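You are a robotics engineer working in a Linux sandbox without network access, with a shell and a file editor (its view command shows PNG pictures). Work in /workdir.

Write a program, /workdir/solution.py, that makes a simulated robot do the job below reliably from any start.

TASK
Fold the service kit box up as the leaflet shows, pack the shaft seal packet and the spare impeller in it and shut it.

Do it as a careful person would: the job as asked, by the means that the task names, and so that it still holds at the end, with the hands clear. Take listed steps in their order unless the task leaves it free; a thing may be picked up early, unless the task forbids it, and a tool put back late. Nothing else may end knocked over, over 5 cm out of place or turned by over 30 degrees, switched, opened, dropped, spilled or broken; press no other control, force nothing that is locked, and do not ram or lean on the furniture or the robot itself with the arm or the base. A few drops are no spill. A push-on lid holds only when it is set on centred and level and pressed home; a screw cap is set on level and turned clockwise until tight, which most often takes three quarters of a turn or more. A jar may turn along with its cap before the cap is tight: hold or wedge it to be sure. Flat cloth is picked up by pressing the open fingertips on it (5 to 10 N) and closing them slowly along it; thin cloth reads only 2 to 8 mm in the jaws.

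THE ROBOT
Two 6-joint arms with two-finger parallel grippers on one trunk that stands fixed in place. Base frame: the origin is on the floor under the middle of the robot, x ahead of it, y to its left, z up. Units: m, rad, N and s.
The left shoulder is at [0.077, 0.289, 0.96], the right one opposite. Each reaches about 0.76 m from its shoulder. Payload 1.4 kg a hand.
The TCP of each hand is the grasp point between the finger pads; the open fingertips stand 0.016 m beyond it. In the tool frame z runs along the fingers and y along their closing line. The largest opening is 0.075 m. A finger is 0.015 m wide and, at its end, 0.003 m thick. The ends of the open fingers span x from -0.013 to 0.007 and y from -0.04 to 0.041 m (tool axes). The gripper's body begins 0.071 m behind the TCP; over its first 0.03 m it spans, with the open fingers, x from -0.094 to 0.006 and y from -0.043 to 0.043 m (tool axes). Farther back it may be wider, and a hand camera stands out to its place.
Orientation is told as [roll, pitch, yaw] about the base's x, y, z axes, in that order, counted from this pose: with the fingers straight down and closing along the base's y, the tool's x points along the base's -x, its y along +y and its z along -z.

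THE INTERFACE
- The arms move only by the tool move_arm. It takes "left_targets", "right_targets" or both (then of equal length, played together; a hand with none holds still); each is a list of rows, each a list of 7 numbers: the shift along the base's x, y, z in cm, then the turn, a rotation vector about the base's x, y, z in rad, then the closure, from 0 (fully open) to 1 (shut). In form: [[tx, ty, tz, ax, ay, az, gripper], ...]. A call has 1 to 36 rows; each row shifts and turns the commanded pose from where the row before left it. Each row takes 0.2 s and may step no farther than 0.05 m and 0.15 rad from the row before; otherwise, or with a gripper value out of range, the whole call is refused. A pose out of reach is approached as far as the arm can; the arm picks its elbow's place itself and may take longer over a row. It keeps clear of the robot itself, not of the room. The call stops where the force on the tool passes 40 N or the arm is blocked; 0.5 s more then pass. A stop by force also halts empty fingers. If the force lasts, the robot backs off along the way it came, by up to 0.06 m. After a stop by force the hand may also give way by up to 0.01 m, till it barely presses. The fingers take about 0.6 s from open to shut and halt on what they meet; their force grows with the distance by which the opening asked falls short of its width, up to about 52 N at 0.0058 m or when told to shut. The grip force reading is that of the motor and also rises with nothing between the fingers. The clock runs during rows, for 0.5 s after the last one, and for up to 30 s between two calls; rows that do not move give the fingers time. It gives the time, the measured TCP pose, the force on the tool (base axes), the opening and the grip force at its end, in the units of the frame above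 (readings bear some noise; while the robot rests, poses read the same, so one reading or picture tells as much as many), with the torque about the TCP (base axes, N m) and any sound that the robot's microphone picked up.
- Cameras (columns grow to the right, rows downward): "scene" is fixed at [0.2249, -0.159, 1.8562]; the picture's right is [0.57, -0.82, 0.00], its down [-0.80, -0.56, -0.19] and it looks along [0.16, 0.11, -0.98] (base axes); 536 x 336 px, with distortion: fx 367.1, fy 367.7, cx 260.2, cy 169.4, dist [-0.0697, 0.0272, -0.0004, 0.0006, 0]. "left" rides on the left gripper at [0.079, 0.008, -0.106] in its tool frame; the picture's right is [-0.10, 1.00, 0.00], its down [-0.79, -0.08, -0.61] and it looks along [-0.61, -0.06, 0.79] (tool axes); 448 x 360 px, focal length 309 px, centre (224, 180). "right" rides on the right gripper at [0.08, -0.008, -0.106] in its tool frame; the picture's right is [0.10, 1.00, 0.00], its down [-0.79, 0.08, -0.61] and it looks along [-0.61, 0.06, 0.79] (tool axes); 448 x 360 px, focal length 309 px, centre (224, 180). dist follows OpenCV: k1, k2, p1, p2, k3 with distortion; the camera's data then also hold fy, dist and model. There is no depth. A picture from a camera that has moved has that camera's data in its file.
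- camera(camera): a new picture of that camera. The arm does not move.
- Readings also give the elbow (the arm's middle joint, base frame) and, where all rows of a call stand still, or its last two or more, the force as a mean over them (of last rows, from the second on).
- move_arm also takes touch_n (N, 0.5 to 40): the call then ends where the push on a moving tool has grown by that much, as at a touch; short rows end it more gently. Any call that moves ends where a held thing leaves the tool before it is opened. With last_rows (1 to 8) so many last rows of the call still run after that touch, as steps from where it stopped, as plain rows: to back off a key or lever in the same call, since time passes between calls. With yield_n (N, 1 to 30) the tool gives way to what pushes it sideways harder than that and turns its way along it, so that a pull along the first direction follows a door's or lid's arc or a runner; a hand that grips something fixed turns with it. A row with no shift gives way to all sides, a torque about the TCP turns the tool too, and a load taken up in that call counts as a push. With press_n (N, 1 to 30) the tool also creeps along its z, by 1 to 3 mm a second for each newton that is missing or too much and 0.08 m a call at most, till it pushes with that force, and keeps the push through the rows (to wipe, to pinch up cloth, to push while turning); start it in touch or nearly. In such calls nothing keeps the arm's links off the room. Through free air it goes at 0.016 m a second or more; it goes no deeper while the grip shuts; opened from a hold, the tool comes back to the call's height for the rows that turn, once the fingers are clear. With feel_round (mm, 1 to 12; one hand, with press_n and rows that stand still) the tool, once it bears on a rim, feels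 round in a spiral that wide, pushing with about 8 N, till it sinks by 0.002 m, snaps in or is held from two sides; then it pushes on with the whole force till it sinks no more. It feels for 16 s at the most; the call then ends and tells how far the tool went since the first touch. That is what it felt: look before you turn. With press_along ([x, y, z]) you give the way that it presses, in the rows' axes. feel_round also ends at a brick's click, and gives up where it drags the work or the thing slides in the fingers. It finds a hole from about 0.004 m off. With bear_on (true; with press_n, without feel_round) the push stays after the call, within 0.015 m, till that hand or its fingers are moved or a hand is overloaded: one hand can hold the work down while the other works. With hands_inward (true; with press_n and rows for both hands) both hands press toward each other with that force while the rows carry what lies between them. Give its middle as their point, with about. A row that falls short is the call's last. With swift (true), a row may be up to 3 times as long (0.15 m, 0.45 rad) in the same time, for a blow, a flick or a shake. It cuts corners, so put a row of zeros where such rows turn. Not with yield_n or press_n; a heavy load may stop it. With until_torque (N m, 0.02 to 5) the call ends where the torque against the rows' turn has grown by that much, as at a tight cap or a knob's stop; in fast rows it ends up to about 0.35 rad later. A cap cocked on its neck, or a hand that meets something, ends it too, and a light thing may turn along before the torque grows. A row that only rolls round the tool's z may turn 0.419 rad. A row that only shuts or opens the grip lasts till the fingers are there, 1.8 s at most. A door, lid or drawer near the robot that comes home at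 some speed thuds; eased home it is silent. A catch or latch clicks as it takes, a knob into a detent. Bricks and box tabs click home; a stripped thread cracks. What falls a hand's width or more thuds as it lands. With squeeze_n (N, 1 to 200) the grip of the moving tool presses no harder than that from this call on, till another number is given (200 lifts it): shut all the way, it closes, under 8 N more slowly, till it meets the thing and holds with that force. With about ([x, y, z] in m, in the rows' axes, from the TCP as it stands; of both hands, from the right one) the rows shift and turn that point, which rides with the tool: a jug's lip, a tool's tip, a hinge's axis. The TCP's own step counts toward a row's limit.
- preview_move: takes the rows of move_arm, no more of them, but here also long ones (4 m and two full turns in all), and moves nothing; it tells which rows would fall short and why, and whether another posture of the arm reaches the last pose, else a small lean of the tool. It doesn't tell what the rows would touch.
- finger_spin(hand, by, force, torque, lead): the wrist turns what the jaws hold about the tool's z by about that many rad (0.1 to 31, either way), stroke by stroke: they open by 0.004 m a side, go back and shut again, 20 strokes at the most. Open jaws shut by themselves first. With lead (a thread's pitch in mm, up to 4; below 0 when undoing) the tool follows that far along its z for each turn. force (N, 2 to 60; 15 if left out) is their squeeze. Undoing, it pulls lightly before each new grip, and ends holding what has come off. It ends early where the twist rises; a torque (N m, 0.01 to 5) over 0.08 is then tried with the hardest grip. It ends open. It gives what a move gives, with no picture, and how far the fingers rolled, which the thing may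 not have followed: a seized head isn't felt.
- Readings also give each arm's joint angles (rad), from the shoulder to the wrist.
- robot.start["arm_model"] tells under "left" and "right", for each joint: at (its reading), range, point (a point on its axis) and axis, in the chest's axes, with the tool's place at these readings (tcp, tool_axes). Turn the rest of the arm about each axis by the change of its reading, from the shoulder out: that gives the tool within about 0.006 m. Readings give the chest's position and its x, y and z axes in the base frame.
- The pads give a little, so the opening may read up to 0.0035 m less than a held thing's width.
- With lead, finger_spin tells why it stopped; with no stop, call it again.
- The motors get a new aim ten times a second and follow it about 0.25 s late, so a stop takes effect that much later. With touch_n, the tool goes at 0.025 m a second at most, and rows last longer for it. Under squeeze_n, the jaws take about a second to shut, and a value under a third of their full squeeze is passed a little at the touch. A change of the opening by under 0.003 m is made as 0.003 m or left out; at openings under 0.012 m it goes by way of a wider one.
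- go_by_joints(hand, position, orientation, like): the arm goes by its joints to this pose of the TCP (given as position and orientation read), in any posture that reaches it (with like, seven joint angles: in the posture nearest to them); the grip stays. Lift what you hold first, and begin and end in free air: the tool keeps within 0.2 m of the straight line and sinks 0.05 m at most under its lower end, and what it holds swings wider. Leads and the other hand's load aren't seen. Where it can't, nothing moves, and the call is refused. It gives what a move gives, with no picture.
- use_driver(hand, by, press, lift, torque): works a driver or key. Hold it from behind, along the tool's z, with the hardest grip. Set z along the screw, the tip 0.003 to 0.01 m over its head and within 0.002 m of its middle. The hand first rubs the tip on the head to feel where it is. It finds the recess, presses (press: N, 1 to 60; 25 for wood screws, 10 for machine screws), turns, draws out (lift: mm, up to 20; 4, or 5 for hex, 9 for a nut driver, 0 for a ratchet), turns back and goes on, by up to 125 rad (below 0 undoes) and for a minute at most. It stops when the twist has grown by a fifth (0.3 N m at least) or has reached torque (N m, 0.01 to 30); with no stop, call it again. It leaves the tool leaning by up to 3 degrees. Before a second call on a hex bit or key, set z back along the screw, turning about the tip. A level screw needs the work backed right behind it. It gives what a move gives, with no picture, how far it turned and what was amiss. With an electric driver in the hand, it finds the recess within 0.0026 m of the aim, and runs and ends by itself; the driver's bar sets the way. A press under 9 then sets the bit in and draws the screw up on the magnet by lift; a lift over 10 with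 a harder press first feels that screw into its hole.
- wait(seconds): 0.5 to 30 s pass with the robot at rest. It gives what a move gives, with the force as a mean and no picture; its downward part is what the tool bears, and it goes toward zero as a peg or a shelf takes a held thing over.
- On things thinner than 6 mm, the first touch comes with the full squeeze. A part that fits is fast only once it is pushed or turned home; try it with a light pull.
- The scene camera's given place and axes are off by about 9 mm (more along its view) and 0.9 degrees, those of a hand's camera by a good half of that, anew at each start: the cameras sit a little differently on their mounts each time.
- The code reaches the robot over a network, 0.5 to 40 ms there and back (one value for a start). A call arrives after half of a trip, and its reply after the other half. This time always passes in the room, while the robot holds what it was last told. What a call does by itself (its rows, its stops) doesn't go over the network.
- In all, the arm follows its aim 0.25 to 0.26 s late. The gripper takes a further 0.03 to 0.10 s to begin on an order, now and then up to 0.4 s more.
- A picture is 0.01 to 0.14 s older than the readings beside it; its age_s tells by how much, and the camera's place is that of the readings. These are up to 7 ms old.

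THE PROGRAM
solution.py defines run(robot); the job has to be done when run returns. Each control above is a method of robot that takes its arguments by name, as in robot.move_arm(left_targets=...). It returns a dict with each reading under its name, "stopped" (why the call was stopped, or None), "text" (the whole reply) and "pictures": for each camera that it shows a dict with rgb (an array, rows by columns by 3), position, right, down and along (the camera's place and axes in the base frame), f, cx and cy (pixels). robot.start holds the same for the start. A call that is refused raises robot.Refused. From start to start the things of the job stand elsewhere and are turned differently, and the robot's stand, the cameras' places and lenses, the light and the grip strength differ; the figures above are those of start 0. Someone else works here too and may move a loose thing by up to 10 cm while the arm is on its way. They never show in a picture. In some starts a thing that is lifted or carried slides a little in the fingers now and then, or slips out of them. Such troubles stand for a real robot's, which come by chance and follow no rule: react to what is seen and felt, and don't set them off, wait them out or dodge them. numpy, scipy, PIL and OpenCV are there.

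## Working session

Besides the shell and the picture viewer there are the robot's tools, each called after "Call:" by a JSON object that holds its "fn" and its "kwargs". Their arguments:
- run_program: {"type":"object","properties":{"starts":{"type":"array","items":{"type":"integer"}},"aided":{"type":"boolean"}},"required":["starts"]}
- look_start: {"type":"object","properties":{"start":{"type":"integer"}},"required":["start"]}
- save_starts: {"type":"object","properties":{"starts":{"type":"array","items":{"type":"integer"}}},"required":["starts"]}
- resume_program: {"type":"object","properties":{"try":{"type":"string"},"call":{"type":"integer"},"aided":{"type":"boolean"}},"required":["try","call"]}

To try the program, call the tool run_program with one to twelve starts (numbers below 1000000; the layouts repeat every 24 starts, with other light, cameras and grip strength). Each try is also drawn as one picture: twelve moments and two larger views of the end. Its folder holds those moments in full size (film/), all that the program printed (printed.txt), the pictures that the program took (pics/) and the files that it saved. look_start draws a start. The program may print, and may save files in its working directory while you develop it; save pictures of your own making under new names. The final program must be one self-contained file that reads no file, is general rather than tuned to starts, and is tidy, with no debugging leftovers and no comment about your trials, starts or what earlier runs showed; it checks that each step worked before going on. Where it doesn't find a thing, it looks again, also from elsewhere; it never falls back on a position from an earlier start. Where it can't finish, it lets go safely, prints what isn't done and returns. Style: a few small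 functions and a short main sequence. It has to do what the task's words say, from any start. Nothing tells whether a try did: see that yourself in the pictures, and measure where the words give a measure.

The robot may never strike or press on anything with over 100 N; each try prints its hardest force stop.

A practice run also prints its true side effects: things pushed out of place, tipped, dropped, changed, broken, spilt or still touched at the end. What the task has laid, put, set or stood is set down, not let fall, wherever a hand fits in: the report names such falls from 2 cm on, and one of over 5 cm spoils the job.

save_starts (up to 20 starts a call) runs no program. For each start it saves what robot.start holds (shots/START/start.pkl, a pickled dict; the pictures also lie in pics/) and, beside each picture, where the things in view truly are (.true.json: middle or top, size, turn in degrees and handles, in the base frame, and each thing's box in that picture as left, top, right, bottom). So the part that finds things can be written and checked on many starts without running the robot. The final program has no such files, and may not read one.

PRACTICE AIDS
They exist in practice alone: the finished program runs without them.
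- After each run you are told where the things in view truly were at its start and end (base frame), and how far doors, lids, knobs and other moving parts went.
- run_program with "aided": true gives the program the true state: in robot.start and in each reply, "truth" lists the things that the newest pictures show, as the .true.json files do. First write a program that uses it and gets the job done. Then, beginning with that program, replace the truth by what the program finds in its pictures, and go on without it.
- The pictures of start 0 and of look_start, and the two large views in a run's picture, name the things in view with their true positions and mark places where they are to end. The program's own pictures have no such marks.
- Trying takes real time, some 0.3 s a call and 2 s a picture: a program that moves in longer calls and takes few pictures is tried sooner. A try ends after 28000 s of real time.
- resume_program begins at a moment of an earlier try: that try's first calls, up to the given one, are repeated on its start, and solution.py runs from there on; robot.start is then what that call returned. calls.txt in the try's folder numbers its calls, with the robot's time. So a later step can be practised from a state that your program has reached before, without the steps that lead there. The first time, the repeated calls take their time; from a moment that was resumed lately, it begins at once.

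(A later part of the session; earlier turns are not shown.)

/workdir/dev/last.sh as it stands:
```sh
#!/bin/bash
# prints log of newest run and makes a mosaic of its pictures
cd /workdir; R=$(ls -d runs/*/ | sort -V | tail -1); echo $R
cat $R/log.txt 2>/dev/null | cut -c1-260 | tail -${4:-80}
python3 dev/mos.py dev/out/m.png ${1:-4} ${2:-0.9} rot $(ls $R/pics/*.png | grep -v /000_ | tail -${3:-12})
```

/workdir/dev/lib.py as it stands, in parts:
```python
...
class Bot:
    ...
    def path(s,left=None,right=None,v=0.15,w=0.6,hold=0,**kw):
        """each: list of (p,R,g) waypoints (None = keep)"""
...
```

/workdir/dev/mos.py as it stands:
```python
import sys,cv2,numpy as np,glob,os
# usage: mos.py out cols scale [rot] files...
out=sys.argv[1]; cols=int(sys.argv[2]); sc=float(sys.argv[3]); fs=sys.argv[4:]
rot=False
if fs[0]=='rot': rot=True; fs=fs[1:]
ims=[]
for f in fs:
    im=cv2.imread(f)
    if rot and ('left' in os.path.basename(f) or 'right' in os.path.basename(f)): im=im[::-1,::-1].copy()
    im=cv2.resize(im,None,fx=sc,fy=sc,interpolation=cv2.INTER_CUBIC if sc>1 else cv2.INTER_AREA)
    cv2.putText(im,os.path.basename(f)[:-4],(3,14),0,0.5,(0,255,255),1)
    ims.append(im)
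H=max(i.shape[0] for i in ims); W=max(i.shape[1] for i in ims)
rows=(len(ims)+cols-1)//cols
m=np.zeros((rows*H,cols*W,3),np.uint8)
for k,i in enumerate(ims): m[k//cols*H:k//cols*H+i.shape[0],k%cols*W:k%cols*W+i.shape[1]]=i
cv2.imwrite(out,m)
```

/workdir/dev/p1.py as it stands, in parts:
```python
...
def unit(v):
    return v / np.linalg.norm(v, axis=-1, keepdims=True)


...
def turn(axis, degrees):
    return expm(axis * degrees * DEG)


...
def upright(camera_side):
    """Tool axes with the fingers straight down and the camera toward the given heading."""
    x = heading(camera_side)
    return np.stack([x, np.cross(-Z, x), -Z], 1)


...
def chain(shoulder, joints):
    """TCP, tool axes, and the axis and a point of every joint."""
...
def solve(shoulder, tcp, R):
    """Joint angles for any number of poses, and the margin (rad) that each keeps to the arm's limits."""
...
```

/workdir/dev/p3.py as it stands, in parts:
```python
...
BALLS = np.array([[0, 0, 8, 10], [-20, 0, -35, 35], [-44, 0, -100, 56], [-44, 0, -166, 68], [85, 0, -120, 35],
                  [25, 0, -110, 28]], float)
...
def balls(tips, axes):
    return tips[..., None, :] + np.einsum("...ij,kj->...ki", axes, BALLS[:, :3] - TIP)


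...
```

Call:
{"fn": "resume_program", "kwargs": {"try": "030_start21", "call": 32, "aided": true}}

```text
start 21: the program ran to its end; ended at 421 s after 155 calls; force stops 0; side effects: none; picture: runs/033_start21/film.png
truly, at the start (base frame, m): service kit box middle [0.501, 0.055, 0.741], turned 19.0 degrees; shaft seal packet middle [0.767, -0.179, 0.749], turned -83.0 degrees; service kit box inside top [0.5, 0.056, 0.743], turned 19.0 degrees; spare impeller middle [0.632, -0.221, 0.748], turned -42.0 degrees; service kit box lid flap middle [0.407, 0.334, 0.741], turned to 0.0 degrees (shut 90.0, open 0.0); service kit box left front ear middle [0.426, -0.079, 0.741], turned to -0.0 degrees (shut 90.0, open 0.0); service kit box lid middle [0.436, 0.245, 0.741], turned to 0.0 degrees (shut 90.0, open 0.0); service kit box left side middle [0.393, 0.018, 0.741], turned to -0.0 degrees (shut 90.0, open 0.0); service kit box left lid wing middle [0.339, 0.216, 0.741], turned to 0.0 degrees (shut 90.0, open 0.0); service kit box right lid wing middle [0.532, 0.281, 0.741], turned to 0.0 degrees (shut 90.0, open 0.0); service kit box inner wall middle [0.552, -0.1, 0.741], turned to -0.0 degrees (shut 90.0, open 0.0); service kit box wall top middle [0.543, -0.072, 0.741], turned to -0.0 degrees (shut 90.0, open 0.0); service kit box front wall middle [0.534, -0.043, 0.741], turned to -0.0 degrees (shut 90.0, open 0.0); service kit box left back ear middle [0.361, 0.116, 0.741], turned to 0.0 degrees (shut 90.0, open 0.0); service kit box back wall middle [0.468, 0.152, 0.741], turned to -0.0 degrees (shut 90.0, open 0.0); service kit box right back ear middle [0.575, 0.188, 0.741], turned to 0.0 degrees (shut 90.0, open 0.0)
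truly, at the end (base frame, m): service kit box middle [0.442, 0.081, 0.741], turned 19.0 degrees; shaft seal packet middle [0.767, -0.179, 0.749], turned -83.0 degrees; service kit box inside top [0.441, 0.082, 0.743], turned 19.0 degrees; spare impeller middle [0.632, -0.221, 0.748], turned -42.0 degrees; service kit box lid flap middle [0.344, 0.359, 0.741], turned to 0.0 degrees (shut 90.0, open 0.0); service kit box left lid wing middle [0.277, 0.24, 0.742], turned to 0.2 degrees (shut 90.0, open 0.0); service kit box lid middle [0.375, 0.271, 0.742], turned to -0.0 degrees (shut 90.0, open 0.0); service kit box right lid wing middle [0.47, 0.307, 0.742], turned to 0.1 degrees (shut 90.0, open 0.0); service kit box back wall middle [0.407, 0.178, 0.742], turned to 0.0 degrees (shut 90.0, open 0.0); service kit box left back ear middle [0.301, 0.14, 0.742], turned to 0.1 degrees (shut 90.0, open 0.0); service kit box right back ear middle [0.514, 0.215, 0.748], turned to 0.0 degrees (shut 90.0, open 0.0); service kit box left front ear middle [0.369, -0.054, 0.742], turned to 0.1 degrees (shut 90.0, open 0.0); service kit box left side middle [0.335, 0.043, 0.742], turned to 0.0 degrees (shut 90.0, open 0.0); service kit box inner wall middle [0.496, -0.073, 0.742], turned to -0.0 degrees (shut 90.0, open 0.0); service kit box right side middle [0.548, 0.118, 0.748], turned to 13.2 degrees (shut 90.0, open 0.0); service kit box wall top middle [0.486, -0.045, 0.742], turned to 0.4 degrees (shut 90.0, open 0.0)
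truly, parts that move: service kit box lid flap turns from 90 (shut) to 0 (open) degrees: 0 at the start, 0 to 0 on the way, 0 at the end; service kit box left front ear turns from 90 (shut) to 0 (open) degrees: -0 at the start, -0 to 0.2 on the way, 0.1 at the end; service kit box lid turns from 90 (shut) to 0 (open) degrees: 0 at the start, -0.1 to 0.1 on the way, -0 at the end; service kit box left side turns from 90 (shut) to 0 (open) degrees: -0 at the start, -0 to 13.8 on the way, 0 at the end; service kit box left lid wing turns from 90 (shut) to 0 (open) degrees: 0 at the start, 0 to 0.3 on the way, 0.2 at the end; service kit box right lid wing turns from 90 (shut) to 0 (open) degrees: 0 at the start, 0 to 0.2 on the way, 0.1 at the end; service kit box inner wall turns from 90 (shut) to 0 (open) degrees: -0 at the start, -0 to -0 on the way, -0 at the end; service kit box wall top turns from 90 (shut) to 0 (open) degrees: -0 at the start, -0 to 0.6 on the way, 0.4 at the end
```

```bash
cd /workdir; dev/last.sh
```

```text
runs/033_start21/
resume (np.float64(0.00040000000000001146), '/workdir/dev/ck/030_start21_drag.key')
0.9772727272727273
1 (18, 200, 65, 8) t-2.7 z-3.0 w66.2 g3.9 x-12.2 t-2.8 | t-0.1 a3.2 w66.2 g4.1 | t4.4 a0.5 w65.4 g0.1 | t9.4 a0.5 w65.3 g0.1
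1 (18, 200, 65, 18) t-2.8 z-2.6 w65.7 g0.0 x-11.0 t-2.6 | t0.1 a1.9 w65.7 g0.9 | t4.7 a1.4 w65.4 g0.1 | t9.4 a1.4 w65.3 g0.2
1 (18, 200, 65, 30) t-3.0 z-2.1 w65.7 g2.1 x-10.9 t-2.4 | t0.5 a4.0 w65.8 g2.5 | t4.4 a0.8 w65.3 g0.1 | t9.6 a0.8 w65.1 g0.3
1 (26, 9, 0, 8) t-2.6 z-4.0 w72.9 g7.8 x-17.8 t-2.5 | t0.4 a4.0 w72.8 g6.6 | t4.5 a9.7 w70.5 g11.5 | t8.9 a16.4 w69.9 g8.1
1 (26, 9, 0, 18) t-2.4 z-4.1 w70.3 g6.4 x-15.2 t-2.3 | t0.3 a6.1 w68.0 g12.8 | t4.3 a11.5 w67.7 g10.2 | t9.0 a17.9 w67.3 g8.1
1 (26, 9, 0, 30) t-2.6 z-5.1 w69.9 g6.7 x-17.1 t-2.3 | t0.9 a9.6 w67.9 g11.7 | t5.1 a15.5 w67.3 g10.6 | t9.6 a21.7 w67.0 g6.5
1 (20, 7, 0, 8) t-2.4 z-3.3 w72.3 g5.2 x-15.3 t-2.5 | t0.1 a10.2 w68.8 g8.2 | t4.8 a16.7 w68.3 g5.1 | t9.7 a22.9 w65.3 g7.7
1 (20, 7, 0, 18) t-3.0 z-2.8 w67.1 g8.1 x-12.0 t-2.3 | t0.2 a11.9 w67.0 g6.5 | t4.8 a18.0 w66.6 g4.5 | t9.6 a24.0 w63.4 g5.4
1 (20, 7, 0, 30) t-3.1 z-2.4 w66.7 g9.0 x-12.5 t-2.0 | t0.6 a14.3 w66.6 g7.7 | t4.9 a20.1 w66.0 g5.4 | t9.5 a25.7 w63.2 g8.3
1 (26, 12, 0, 8) t-2.6 z-4.4 w71.4 g12.4 x-16.6 t-2.6 | t0.0 a15.3 w71.1 g9.7 | t4.6 a21.9 w68.3 g11.1 | t9.4 a28.7 w65.3 g9.2
1 (26, 12, 0, 18) t-2.5 z-4.1 w68.6 g11.7 x-14.2 t-2.1 | t0.0 a16.0 w68.4 g9.8 | t4.5 a22.2 w65.7 g9.8 | t9.4 a28.6 w62.7 g9.4
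1 (26, 12, 0, 30) t-2.4 z-5.4 w67.3 g9.4 x-13.5 t-2.1 | t0.1 a16.7 w67.0 g8.0 | t4.4 a23.0 w64.4 g10.0 | t9.3 a29.2 w61.5 g9.7
0.782608695652174
-1 (18, 200, 65, 8) t-2.3 z1.5 w65.5 g0.4 x-6.0 t-1.5 | t-0.6 a0.2 w65.4 g0.2 | t4.3 a0.2 w65.3 g0.0 | t9.0 a0.2 w65.3 g0.1
-1 (18, 200, 65, 18) t-1.2 z-0.8 w64.9 g2.1 x-5.4 t-1.4 | t-0.6 a0.2 w64.6 g0.0 | t3.9 a0.2 w64.5 g0.1 | t8.9 a0.2 w64.4 g0.0
-1 (18, 200, 65, 30) t-1.0 z-3.4 w65.7 g2.5 x-6.4 t-1.2 | t-1.0 a0.2 w65.4 g0.4 | t4.2 a0.3 w65.1 g0.1 | t9.2 a0.3 w64.9 g0.0
-1 (26, 9, 0, 8) t-0.8 z-4.5 w69.9 g5.9 x-8.1 t-0.7 | t-0.4 a1.0 w64.5 g11.0 | t3.8 a6.1 w64.4 g10.3 | t8.7 a12.2 w64.0 g8.1
-1 (26, 9, 0, 18) t-0.4 z-5.4 w69.4 g8.5 x-6.1 t-0.4 | t-0.6 a1.3 w66.4 g11.3 | t4.0 a6.8 w66.2 g10.2 | t8.5 a12.8 w65.8 g7.9
-1 (26, 9, 0, 30) t-0.4 z-5.9 w69.0 g8.2 x-7.0 t-0.3 | t-0.3 a1.7 w69.0 g7.9 | t4.8 a8.1 w68.6 g7.0 | t9.5 a13.7 w66.4 g12.0
-1 (20, 7, 0, 8) t-1.8 z0.3 w68.8 g4.3 x-8.8 t-1.1 | t-0.7 a1.5 w65.7 g9.4 | t3.6 a7.0 w65.4 g8.6 | t8.6 a13.3 w65.1 g6.4
-1 (20, 7, 0, 18) t-1.0 z-2.0 w69.2 g7.0 x-8.6 t-0.9 | t-0.3 a1.9 w64.0 g11.2 | t4.1 a7.4 w63.7 g10.2 | t9.1 a13.8 w63.3 g7.7
-1 (20, 7, 0, 30) t-0.6 z-5.2 w69.6 g7.5 x-7.3 t-0.7 | t-0.2 a1.7 w65.5 g6.3 | t4.2 a7.3 w65.3 g5.5 | t9.2 a12.3 w62.7 g9.4
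-1 (26, 12, 0, 8) t-0.8 z-4.3 w68.3 g7.9 x-7.8 t-0.7 | t-0.3 a0.7 w65.8 g13.2 | t4.0 a6.2 w65.7 g11.2 | t8.9 a12.5 w65.3 g10.3
-1 (26, 12, 0, 18) t-0.3 z-5.0 w69.8 g8.3 x-6.8 t-0.4 | t-0.6 a1.2 w67.9 g10.6 | t4.3 a7.2 w67.6 g9.0 | t9.2 a13.7 w65.3 g12.6
-1 (26, 12, 0, 30) t-0.4 z-6.0 w69.9 g11.5 x-7.4 t-0.3 | t-0.3 a0.6 w69.7 g9.9 | t5.0 a7.3 w69.6 g9.2 | t9.6 a13.0 w67.1 g11.1
[187 421s] == ptest box[442  81 741] 19 t0 s+=13 | est[448.5  62.8 741.6  17.1] 
```

```bash
cd /workdir; tail -5 runs/030_start21/calls.txt | cut -c1-400; ls runs/030_start21; python3 - <<'E'
import sys; sys.path.insert(0,'/workdir/dev')
from p3 import *
np.set_printoptions(precision=0,suppress=True)
Rl=Rotation.from_euler('xyz',[-0.11,-0.122,-0.513]).as_matrix()@upright(180); pl=vec(484.7,89.7,757.4)
Q=turn(Z,17); z=unit(vec(1.2,-0.7,-9.9)); x=unit(vec(-8.6,-5,-0.7)); Rr=Q@np.stack([x,np.cross(z,x),z],1); pr=vec(450.4,66.4,742)+Q@vec(-104.9,-62.4,50.8)
a=balls(pl+Rl@TIP,Rl); b=balls(pr,Rr); print(a,b); print(np.linalg.norm(a[:,None]-b[None],axis=-1)-BALLS[:,3:]-BALLS[:,3])
print(chain(vec(60,300,960),solve(vec(60,300,960),pl,Rl)[0])[3],chain(vec(60,-300,960),solve(vec(60,-300,960),pr-Rr@TIP,Rr)[0])[3])
E
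```

```text
70 207.6 s wait
71 210.7 s move_arm
72 210.7 s camera
73 216.3 s move_arm
74 223.9 s move_arm
calls.txt
film
film.png
log.txt
pics
pics.pkl
printed.txt
solution.py
[[485.  88. 750.]
 [500.  85. 794.]
 [518.  84. 861.]
 [514.  94. 927.]
 [405. 150. 865.]
 [457. 119. 863.]] [[367. -24. 801.]
 [375.  -8. 845.]
 [382.  12. 911.]
 [374.  14. 976.]
 [292. -82. 922.]
 [334. -38. 916.]]
[[151. 129. 140. 185. 264. 220.]
 [127.  94.  90. 130. 226. 177.]
 [129.  79.  49.  73. 195. 143.]
 [148.  88.  32.  33. 180. 127.]
 [144.  92.  56.  75. 194. 144.]
 [142.  89.  55.  80. 203. 151.]]
[[  60.  300.  960.]
 [  78.  292.  960.]
 [ 290.  196. 1085.]
 [ 507.   97. 1000.]
 [ 514.   94.  927.]
 [ 514.   94.  927.]] [[  60. -300.  960.]
 [  74. -286.  960.]
 [ 205. -154. 1148.]
 [ 370.   10. 1050.]
 [ 374.   14.  976.]
 [ 374.   14.  976.]]
```

```bash
cd /workdir; ls; ls dev; wc -l dev/*.py solution.py; cat dev/p1.py
```

```text
dev
pics
runs
shots
solution.py
start0
__pycache__
ba21.pkl
cal21.pkl
ck
ctl.py
dbg.py
devkit.py
exp_over.py
fit21.pkl
fitguard.py
fitguard2.py
guardB.pkl
last.sh
lib.py
mos.py
mosaic.py
out
p1.py
p2.py
p3.py
plan.py
press21.pkl
probe_body.pkl
probe_pair.pkl
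rect.py
t1.py
t2.py
t3.py
t4.py
t5.py
t6.py
t7.py
t8.py
tab.py
vis0.py
   85 dev/ctl.py
   12 dev/dbg.py
   58 dev/devkit.py
   98 dev/exp_over.py
   17 dev/fitguard.py
   32 dev/fitguard2.py
   92 dev/lib.py
   17 dev/mos.py
   12 dev/mosaic.py
  484 dev/p1.py
  120 dev/p2.py
  237 dev/p3.py
   73 dev/plan.py
   25 dev/rect.py
   26 dev/t1.py
   49 dev/t2.py
   24 dev/t3.py
   16 dev/t4.py
   36 dev/t5.py
   12 dev/t6.py
   19 dev/t7.py
   39 dev/t8.py
   18 dev/tab.py
   51 dev/vis0.py
   66 solution.py
 1718 total
"""Fold the service kit box, pack the seal packet and the impeller in it, and shut it.

Lengths are in mm, angles in degrees (joint angles in rad), forces in N. The box frame has its origin on the
table under the middle of the base, X toward a side wall, Y toward the lid and Z up.
"""
import cv2
import numpy as np
from scipy.ndimage import gaussian_filter, map_coordinates
from scipy.spatial.transform import Rotation

DEG = np.pi / 180
X, Y, Z = np.eye(3)
HANDS = ("left", "right")
TABLE = 740.0


class Stuck(Exception):
    """A step cannot be completed."""


# ---------------------------------------------------------------- geometry

def vec(*v):
    return np.array(v, float)


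def unit(v):
    return v / np.linalg.norm(v, axis=-1, keepdims=True)


def expm(v):
    return Rotation.from_rotvec(v).as_matrix()


def logm(R):
    return Rotation.from_matrix(R).as_rotvec()


def turn(axis, degrees):
    return expm(axis * degrees * DEG)


def heading(degrees):
    return vec(np.cos(degrees * DEG), np.sin(degrees * DEG), 0)


def upright(camera_side):
    """Tool axes with the fingers straight down and the camera toward the given heading."""
    x = heading(camera_side)
    return np.stack([x, np.cross(-Z, x), -Z], 1)


class View:
    """A pinhole camera with its picture."""

    def __init__(self, picture, position=None, axes=None):
        self.rgb = picture["rgb"].astype(np.float32)
        self.position = 1000 * np.array(picture["position"]) if position is None else position
        self.axes = np.stack([picture[k] for k in ("right", "down", "along")], 1) if axes is None else axes
        self.focal = vec(picture["f"], picture.get("fy", picture["f"]))
        self.centre = vec(picture["cx"], picture["cy"])
        self.dist = picture.get("dist")

    def project(self, points):
        local = (points - self.position) @ self.axes
        xy = local[..., :2] / np.maximum(local[..., 2:], 1)
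        if self.dist is not None:
            k1, k2, p1, p2, k3 = self.dist[:5]
            x, y = xy[..., 0], xy[..., 1]
            r2 = np.minimum(x * x + y * y, 2)
            radial = 1 + r2 * (k1 + r2 * (k2 + r2 * k3))
            xy = np.stack([x * radial + 2 * p1 * x * y + p2 * (r2 + 2 * x * x),
                           y * radial + 2 * p2 * x * y + p1 * (r2 + 2 * y * y)], -1)
        return xy * self.focal + self.centre


def sample(image, uv, outside=0.0):
    return map_coordinates(image, [uv[..., 1], uv[..., 0]], order=1, cval=outside)


# ---------------------------------------------------------------- the blank

CARD = 3.0
SIDE, EAR, END, LID, FLAP, WING = 86.5, 73.2, 76.6, 129.7, 272.0, 82.0


def blank_panels():
    """name: (parent, point on the crease, folding axis, outline), all as the blank lies flat."""
    def both(half):
        return half + [(-x, y) for x, y in half[::-1]]

    panels = {
        "base": (None, (0, 0), X, both([(SIDE, -END), (SIDE, END)])),
        "front": ("base", (0, -END), -X, both([(88, -129.6), (88, -END)])),
        "top": ("front", (0, -129.6), -X, both([(86, -136.5), (86, -129.6)])),
        "inner": ("top", (0, -136.5), -X, both([(81.2, -185.8), (84.4, -136.5)])),
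        "back": ("base", (0, END), X, both([(88, END), (88, LID)])),
        "lid": ("back", (0, LID), X, both([(WING, LID), (WING, FLAP)])),
        "flap": ("lid", (0, FLAP), X, both([(74, FLAP), (62, 316.7)])),
    }
    for m, tag in ((1, "+"), (-1, "-")):
        panels["side" + tag] = ("base", (m * SIDE, 0), -m * Y,
                                [(m * x, y) for x, y in ((SIDE, -EAR), (140, -EAR), (140, EAR), (SIDE, EAR))])
        for n, end in ((-1, "front"), (1, "back")):
            outline = ((90, EAR), (138, EAR), (138, 112), (128, 132), (90, 132))
            panels[f"{end} ear{tag}"] = ("side" + tag, (0, n * EAR), n * X, [(m * x, n * y) for x, y in outline])
        outline = ((WING, 135.5), (92, 137.5), (103, 146), (116, 163.5), (127.5, 184), (127.5, 247), (WING, 265.5))
        panels["wing" + tag] = ("lid", (m * WING, 0), -m * Y, [(m * x, y) for x, y in outline])
    return panels


PANELS = blank_panels()
NAMES = list(PANELS)


def outline_sides(outline):
    """Start, end and outward normal of each side of a convex outline."""
    a = np.array(outline, float)
    b = np.roll(a, -1, 0)
    normal = unit((b - a)[:, ::-1] * [1, -1])
    return a, b, normal * np.sign(np.sum(normal * (a - a.mean(0)), 1))[:, None]


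def blank_edges(spacing=4.0):
    """Points along the outlines: place, outward normal, panel, and the crease they lie on (0 for a cut edge)."""
    rows = []
    for i, (name, (_, _, _, outline)) in enumerate(PANELS.items()):
        for a, b, normal in zip(*outline_sides(outline)):
            crease = 0
            for j, (parent, point, axis, _) in enumerate(PANELS.values()):
                on_line = abs(normal @ axis[:2]) < 0.01 and abs(normal @ (a - point)) < 0.5
                if j and on_line and (j == i or parent == name):
                    crease = j
            length = np.linalg.norm(b - a)
            for u in np.arange(3, length - 2, spacing):
                p = a + (b - a) * u / length
                tab = name == "inner" and normal[1] < -0.99 and 27 < abs(p[0]) < 68
                if not tab:
                    rows.append([*p, CARD / 2, *normal, 0, i, crease])
    rows = np.array(rows)
    return rows[:, :3], rows[:, 3:6], rows[:, 6].astype(int), rows[:, 7].astype(int)


EDGE_POINT, EDGE_NORMAL, EDGE_PANEL, EDGE_CREASE = blank_edges()
OUTLINES = [outline_sides(p[3]) for p in PANELS.values()]
MOVES = np.eye(len(NAMES), dtype=bool)
for _i, (_parent, *_) in enumerate(PANELS.values()):
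    if _parent:
        MOVES[_i] |= MOVES[NAMES.index(_parent)]


def fold_up(origin, yaw, angles):
    """Rotation and shift of every panel, and point and axis of its crease, for the given crease angles."""
    rotations, shifts, points, axes = [], [], [], []
    for (parent, point, axis, _), angle in zip(PANELS.values(), angles):
        i = NAMES.index(parent) if parent else None
        R, t = (rotations[i], shifts[i]) if parent else (turn(Z, yaw), origin)
        point = vec(*point, CARD / 2)
        points.append(R @ point + t)
        axes.append(R @ axis)
        rotations.append(R @ turn(axis, angle if parent else 0))
        shifts.append(points[-1] - rotations[-1] @ point)
    return tuple(map(np.array, (rotations, shifts, points, axes)))


def first_hit(eye, targets, rotations, shifts, skip):
    """How far along each ray (1 at its target) the nearest panel other than `skip` is met."""
    nearest = np.full(len(targets), np.inf)
    for i, (R, t, (corners, _, normals)) in enumerate(zip(rotations, shifts, OUTLINES)):
        start, ray = (eye - t) @ R, (targets - eye) @ R
        reach = (CARD / 2 - start[2]) / np.where(np.abs(ray[:, 2]) < 1e-6, 1e-6, ray[:, 2])
        at = start[:2] + reach[:, None] * ray[:, :2]
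        inside = (at @ normals.T - np.sum(corners * normals, 1) < 1).all(1)
        nearest = np.where(inside & (reach > 0) & (skip != i), np.minimum(nearest, reach), nearest)
    return nearest


# ---------------------------------------------------------------- the arms

LINKS = np.array([[0, 0, 0], [20, 0, 0], [0, 0, 264], [-60, 0, 245], [0, 0, 74], [0, 0, 0]], float)
JOINT_AXES = np.array([Z, Y, Y, Y, X, Z])
WRIST_TO_TCP = vec(44, 0, 166.3)
JOINT_LOW = vec(-2.58, -1.53, 0.3, -1.536, -1.53, -2.059)
JOINT_HIGH = vec(2.58, 2.05, 3.05, 1.536, 1.53, 2.059)
STIFFNESS = 1000 * vec(80, 80, 80, 10, 10, 10)
FRICTION = vec(0.003, 0.013, 0.009, 0.007, 0.0085, 0.007)
DROOP = vec(0, 0.003, -0.007, 0.003, 0, 0)
TIP = vec(0, 0, 16)
OPEN = 75.0


def chain(shoulder, joints):
    """TCP, tool axes, and the axis and a point of every joint."""
    R, p, axes, points = np.eye(3), shoulder, [], []
    for link, axis, Q in zip(LINKS, JOINT_AXES, expm(JOINT_AXES * joints[:, None])):
        p = p + R @ link
        axes.append(R @ axis)
        points.append(p)
        R = R @ Q
    return p + R @ WRIST_TO_TCP, R, np.array(axes), np.array(points)


def solve(shoulder, tcp, R):
    """Joint angles for any number of poses, and the margin (rad) that each keeps to the arm's limits."""
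    wrist = tcp - R @ WRIST_TO_TCP - shoulder
    swing = np.arctan2(wrist[..., 1], wrist[..., 0])
    c, s = np.cos(swing)[..., None], np.sin(swing)[..., None]
    ahead, aside = c * R[..., 0, :] + s * R[..., 1, :], c * R[..., 1, :] - s * R[..., 0, :]
    pitch = np.arctan2(ahead[..., 2], R[..., 2, 2]) % (2 * np.pi)
    out = np.hypot(wrist[..., 0], wrist[..., 1]) - LINKS[1, 0] - LINKS[4, 2] * np.sin(pitch)
    up = wrist[..., 2] - LINKS[4, 2] * np.cos(pitch)
    upper, fore = LINKS[2, 2], np.linalg.norm(LINKS[3])
    stretch = (out ** 2 + up ** 2 - upper ** 2 - fore ** 2) / (2 * upper * fore)
    bend = np.arccos(np.clip(stretch, -1, 1))
    lift = np.arctan2(out, up) - np.arctan2(fore * np.sin(bend), upper + fore * np.cos(bend))
    elbow = bend - np.arctan2(LINKS[3, 0], LINKS[3, 2])
    joints = np.stack([swing, lift, elbow, pitch - lift - elbow, -np.arcsin(np.clip(aside[..., 2], -1, 1)),
                       np.arctan2(aside[..., 0], aside[..., 1])], -1)
    margin = np.minimum(joints - JOINT_LOW, JOINT_HIGH - joints).min(-1)
    return joints, np.minimum(margin, 2 * (0.98 - stretch))


def gravity_load(shoulder, joints):
    """The weight's torque on each joint, scaled to about one."""
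    tcp, R, axes, points = chain(shoulder, joints)
    masses = ((1.0, points[1:3].mean(0), 2), (1.0, points[2:4].mean(0), 3), (0.85, points[4], 4),
              (0.7, tcp + R @ vec(-40, 0, -110), 6))
    torque = sum((np.arange(6) < n) * np.sum(np.cross(at - points, -9.81 * kg * Z) * axes, 1) for kg, at, n in masses)
    return torque / vec(1000, 6000, 3000, 1000, 1000, 1000)


class Arm:
    """One arm: its readings, its calibration, and the rows that bring a point of the hand to a goal."""

    # joint offsets, sag of four joints, camera shift and camera turn
    SPREAD = np.r_[[1.3 * DEG] * 3, [2 * DEG] * 3, [0.5 * DEG] * 4, [5.0] * 3, [0.5 * DEG] * 3]
    USUAL = np.r_[[0] * 6, vec(0.5, 0.2, 1.0, 1.0) * DEG, [0] * 6]

    def __init__(self, name, start, calibration):
        self.name, self.cal = name, calibration
        self.shoulder = 1000 * np.array(start["chest position"]) + vec(60, 300 if name == "left" else -300, 0)
        self.read(start)
        tcp, R = chain(self.shoulder, self.joints)[:2]
        view = View(start["pictures"][name])
        self.mount = (view.position - tcp) @ R, R.T @ view.axes
        self.point, self.width = TIP, self.opening
        self.fingers = None
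        self.rest()

    def read(self, reply):
        R = Rotation.from_euler("xyz", reply[self.name + "_orientation"]).as_matrix() @ upright(180)
        self.joints = solve(self.shoulder, 1000 * np.array(reply[self.name + "_position"]), R)[0]
        self.opening = 1000 * reply[self.name + "_gripper_width"]

    def rest(self):
        """Take the measured posture as the commanded one."""
        self.aim, self.sent = self.joints, self.joints
        self.sliding, self.force = np.zeros(6), np.zeros(3)

    def slack(self, joints):
        return self.cal[:6] + np.r_[0, self.cal[6:10], 0] * gravity_load(self.shoulder, joints)

    def pose(self, joints=None):
        """Where the chosen point of the hand truly is, and the tool axes."""
        joints = self.joints if joints is None else joints
        tcp, R = chain(self.shoulder, joints + self.slack(joints))[:2]
        return tcp + R @ self.point, R

    def camera(self):
        """Place and axes of the hand camera, and how both change with the calibration."""
        tcp, R, axes, points = chain(self.shoulder, self.joints + self.slack(self.joints))
        position = tcp + R @ (self.mount[0] + self.cal[10:13])
        twists = np.c_[np.cross(axes, position - points), axes]
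        sag = (twists * gravity_load(self.shoulder, self.joints)[:, None])[1:5]
        change = np.r_[twists, sag, np.kron(np.eye(2), R.T)]
        return position, R @ expm(self.cal[13:16]) @ self.mount[1], change.T

    def push(self):
        """The force that the hand exerts, from how far the joints are held back."""
        tcp, R, axes, points = chain(self.shoulder, self.joints)
        lever = np.cross(axes, tcp + R @ self.point - points) / (STIFFNESS * FRICTION)[:, None]
        lag = (self.sent - self.joints - DROOP) / FRICTION - 0.7 * self.sliding
        return np.linalg.lstsq(lever, lag, rcond=None)[0]

    def row(self, p, R, force, width):
        """One row toward a true pose, led by what friction and the wanted force will hold the joints back."""
        joints, margin = solve(self.shoulder, p - R @ self.point, R)
        if margin < -0.08:
            raise Stuck(f"a pose is out of the {self.name} arm's reach")
        _, _, axes, points = chain(self.shoulder, joints)
        aim = joints - self.slack(joints)
        self.sliding = np.clip(self.sliding + (aim - self.aim) / 0.004, -1, 1)
        lead = np.cross(axes, p - points) @ force / STIFFNESS + FRICTION * self.sliding + DROOP
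        sent = np.clip(aim + lead, JOINT_LOW + 0.01, JOINT_HIGH - 0.01)
        (p0, R0), (p1, R1) = chain(self.shoulder, self.sent)[:2], chain(self.shoulder, sent)[:2]
        self.aim, self.sent, self.force, self.width = aim, sent, force, width
        return [*map(float, (p1 - p0) / 10), *map(float, logm(R1 @ R0.T)), float(np.clip(1 - width / OPEN, 0, 1))]


def finger_hull(side, opening):
    """Corners of one finger in the tool frame."""
    corners = [(6, 0, 16), (-6, 0, 16), (6, 3, 16), (-6, 3, 16), (7, 0, -65), (7, 32, -42), (7, 32, -65),
               (-70, 0, -42), (-70, 32, -42)]
    return np.array(corners, float) * [1, side, 1] + side * opening / 2 * Y


def hand_hulls(arm):
    """Convex pieces that cover the hand and the forearm, in the base frame."""
    tcp, R, _, points = chain(arm.shoulder, arm.joints + arm.slack(arm.joints))
    cube = np.array([[x, y, z] for x in (-1, 1) for y in (-1, 1) for z in (-1, 1)], float)
    hulls = [tcp + finger_hull(side, arm.opening) @ R.T for side in (1, -1)]
    hulls.append(tcp + (vec(-44, 0, -115) + cube * [52, 58, 55]) @ R.T)
    hulls.append(tcp + (vec(50, 0, -125) + cube * [60, 25, 25]) @ R.T)
    return hulls + [np.r_[a + 40 * cube, b + 40 * cube] for a, b in zip(points[1:4], points[2:5])]


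def covered(view, hulls, margin):
    """The pixels that convex pieces hide, widened by a margin."""
    mask = np.zeros(view.rgb.shape[:2], np.uint8)
    for hull in hulls:
        hull = np.concatenate([hull, (hull[:, None] + hull[None]).reshape(-1, 3) / 2])
        hull = hull[(hull - view.position) @ view.axes[:, 2] > 15]
        if len(hull):
            cv2.fillConvexPoly(mask, cv2.convexHull(view.project(hull).astype(np.int32)), 1)
    return cv2.dilate(mask, cv2.getStructuringElement(cv2.MORPH_ELLIPSE, (2 * margin + 1,) * 2)) > 0


# ---------------------------------------------------------------- what is known of the box and the arms

class Belief:
    """A Kalman estimate of the box's place, its crease angles and both arms' calibration, fed by pictures."""

    PLACE, ANGLES = slice(0, 4), slice(4, 4 + len(NAMES))
    CAL = {"left": slice(ANGLES.stop, ANGLES.stop + 16), "right": slice(ANGLES.stop + 16, ANGLES.stop + 32)}

    def __init__(self, start):
        self.x = np.r_[0, 0, TABLE, 0, np.zeros(len(NAMES)), Arm.USUAL, Arm.USUAL]
        self.cov = np.diag(np.r_[15, 15, 3, 3, np.full(len(NAMES), 0.05), Arm.SPREAD, Arm.SPREAD] ** 2)
        self.arms = {name: Arm(name, start, self.x[self.CAL[name]]) for name in HANDS}

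    @property
    def origin(self):
        return self.x[:3].copy()

    @property
    def axes(self):
        return turn(Z, self.x[3])

    def angle(self, name):
        return self.x[self.ANGLES][NAMES.index(name)]

    def expect(self, name, angle, spread):
        """Replace what is known of a crease."""
        i = self.ANGLES.start + NAMES.index(name)
        self.x[i], self.cov[i], self.cov[:, i] = angle, 0, 0
        self.cov[i, i] = spread ** 2

    def loosen(self, shift, twist):
        """Allow for the box having slid."""
        self.cov[self.PLACE, self.PLACE] += np.diag(vec(shift, shift, 0, twist) ** 2)

    def folded(self):
        return fold_up(self.origin, self.x[3], self.x[self.ANGLES])

    def hand_view(self, name, picture, jitter=np.zeros(6)):
        position, axes, _ = self.arms[name].camera()
        return View(picture, position + jitter[:3], expm(jitter[3:]) @ axes)

    def motion_in(self, view, name, points):
        """How the pixels of fixed points move with the state and with the camera's own jitter."""
        pixel = np.stack([view.project(points + 0.01 * e) - view.project(points) for e in np.eye(3)], -1) / 0.01
        jitter = -np.concatenate([pixel, np.cross((points - view.position)[:, None], pixel)], -1)
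        state = np.zeros((len(points), 2, len(self.x)))
        state[..., self.CAL[name]] = jitter @ self.arms[name].camera()[2]
        return pixel, np.concatenate([state, jitter], -1)

    def see_fingertips(self, name, pictures):
        """Fix the camera's mount by the tips of the open fingers, which stay dark in every picture."""
        arm = self.arms[name]
        brightest = np.max([gaussian_filter(p["rgb"].mean(2), 0.6) for p in pictures], 0)
        tips = np.array([[5.5, side * 39.5, 16] for side in (1, -1)])

        def pixels(cal):
            return View(pictures[0], arm.mount[0] + cal[10:13], expm(cal[13:16]) @ arm.mount[1]).project(tips).ravel()

        found = []
        for u, v in pixels(np.zeros(16)).reshape(2, 2).astype(int):
            patch = brightest[v - 55:v + 75, u - 55:u + 55]
            level = (np.percentile(patch, 3) + np.percentile(patch[:15], 50)) / 2
            labels = cv2.connectedComponents((patch < level).astype(np.uint8))[1]
            finger = np.isin(labels, labels[-1][labels[-1] > 0])
            top = np.flatnonzero(finger.sum(1) >= 2)
            if not len(top) or top[0] < 3:
                return False
            rows = slice(top[0] - 1, top[0] + 3)
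            column = np.nonzero(finger[rows])[1].mean()
            profile = sample(patch, np.c_[np.full(50, column), top[0] - 3 + np.arange(50) / 10])
            found += [u - 55 + column, v - 55 + top[0] - 3 + np.argmax(profile < level) / 10]
        for _ in range(1):
            H = np.zeros((4, len(self.x)))
            H[:, self.CAL[name]] = np.stack([pixels(arm.cal + 1e-4 * e) - pixels(arm.cal) for e in np.eye(16)], 1) / 1e-4
            gain = self.cov @ H.T @ np.linalg.inv(H @ self.cov @ H.T + 0.5 ** 2 * np.eye(4))
            self.x += gain @ (found - pixels(arm.cal))
            self.cov -= gain @ H @ self.cov
        return True

    def visible_edges(self, view, hidden):
        """Outline points that this camera sees, their image normals, and whether card lies behind them."""
        rotations, shifts, _, _ = self.folded()
        R = rotations[EDGE_PANEL]
        points = np.einsum("nij,nj->ni", R, EDGE_POINT) + shifts[EDGE_PANEL]
        outward, face = np.einsum("nij,nj->ni", R, EDGE_NORMAL), R[:, :, 2]
        facing = np.sum(unit(view.position - points) * face, 1)
        points += (np.sign(facing) * CARD / 2)[:, None] * face
        uv = view.project(points)
        normal = unit((view.project(points + 0.1 * np.cross(outward, face)) - uv)[:, ::-1] * [1, -1] + 1e-9)
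        normal *= np.sign(np.sum((view.project(points + 0.1 * outward) - uv) * normal, 1))[:, None]
        seen = (EDGE_CREASE == 0) & (np.abs(facing) > 0.2) & ((points - view.position) @ view.axes[:, 2] > 40)
        seen &= sample(hidden, uv, 1) < 0.5
        seen &= first_hit(view.position, points, rotations, shifts, EDGE_PANEL) > 0.99
        on_card = np.isfinite(first_hit(view.position, points + 5 * outward, rotations, shifts, EDGE_PANEL))
        return points[seen], uv[seen], normal[seen], EDGE_PANEL[seen], on_card[seen]

    def see_box(self, name, picture):
        """Fit the box's outline to a hand camera's picture. Returns the share of the outline that agrees."""
        n = len(self.x)
        drift = np.zeros(n)
        drift[self.CAL[name]][:6] = 0.04 * DEG
        prior = np.r_[self.x, np.zeros(6)]
        information = np.linalg.inv(np.pad(self.cov + np.diag(drift ** 2), (0, 6))
                                    + np.diag(np.r_[np.zeros(n), [0.6] * 3, [0.12 * DEG] * 3] ** 2))
        state, cov = prior.copy(), np.linalg.inv(information)
        view = self.hand_view(name, picture)
        own = self.arms[name]
        other = self.arms[HANDS[name == "left"]]
        hidden = covered(view, hand_hulls(own)[:3], 8) | covered(view, hand_hulls(other), 8)
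        hidden = hidden.astype(np.float32)
        brown = gaussian_filter(view.rgb[..., 0] - view.rgb[..., 2], 0.8)
        for shrink in (1, 0.8, 0.6, 0.4, 0.25, 0.15, 0.08, 0.04, 0.02):
            view = self.hand_view(name, picture, state[n:])
            points, uv, normal, panel, on_card = (a for a in self.visible_edges(view, hidden))
            points, uv, normal, panel = (a[~on_card] for a in (points, uv, normal, panel))
            if len(points) < 10:
                break
            pixel, H = self.motion_in(view, name, points)
            _, _, creases, axes = self.folded()
            H[..., :3] = pixel
            H[..., 3] = np.einsum("nij,nj->ni", pixel, np.cross(Z, points - self.origin)) * DEG
            swing = np.cross(axes, points[:, None] - creases) * MOVES[panel][..., None] * DEG
            H[..., self.ANGLES][..., 1:] = np.einsum("nij,nkj->nik", pixel, swing[:, 1:])
            H = np.einsum("ni,nik->nk", normal, H)
            reach = np.clip(3 * shrink * np.sqrt(np.sum(H @ cov * H, 1)), 3, 60)
            offset, strength = nearest_edge(brown, hidden, uv, normal, reach)
            found = strength > 0.2 * np.percentile(brown, 95)
            step = np.zeros(n + 6)
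            for k in range(10):
                scale = np.maximum(0.7, reach * (1 if k < 2 else 0.2))
                weight = found / (1 + ((offset - H @ step) / scale) ** 2) ** 2 / (reach / 2) ** 2
                total = information + (H.T * weight) @ H
                step = np.linalg.solve(total, (H.T * weight) @ offset - information @ (state - prior))
            state += step
            self.x[:] = state[:n]
        else:
            agree = found & (np.abs(offset - H @ step) < 1.5)
            self.last_fit = view, uv, agree
            if agree.mean() > 0.4:
                self.cov = np.linalg.inv(total)[:n, :n]
                return agree.mean()
        self.x[:] = prior[:n]
        return 0.0


def nearest_edge(image, hidden, uv, normal, reach):
    """Offset and size of the clearest drop in the image along each normal, near ones preferred."""
    steps = np.arange(-reach.max() - 2, reach.max() + 2.1, 0.5)
    line = uv[:, None] + normal[:, None] * steps[:, None]
    values, blocked = sample(image, line), sample(hidden, line, 1) > 0
    drop = np.where(blocked[:, :-6] | blocked[:, 6:], 0, values[:, :-6] - values[:, 6:])
    steps = steps[3:-3]
    away = np.abs(steps) / reach[:, None]
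    best = np.clip(np.where(away <= 1, drop * (1 - 0.4 * away), -1).argmax(1), 1, len(steps) - 2)
    before, peak, after = (drop[np.arange(len(uv)), best + k] for k in (-1, 0, 1))
    fine = np.clip(0.5 * (before - after) / np.minimum(before - 2 * peak + after, -1e-6), -1, 1)
    return steps[best] + 0.5 * fine, peak
```

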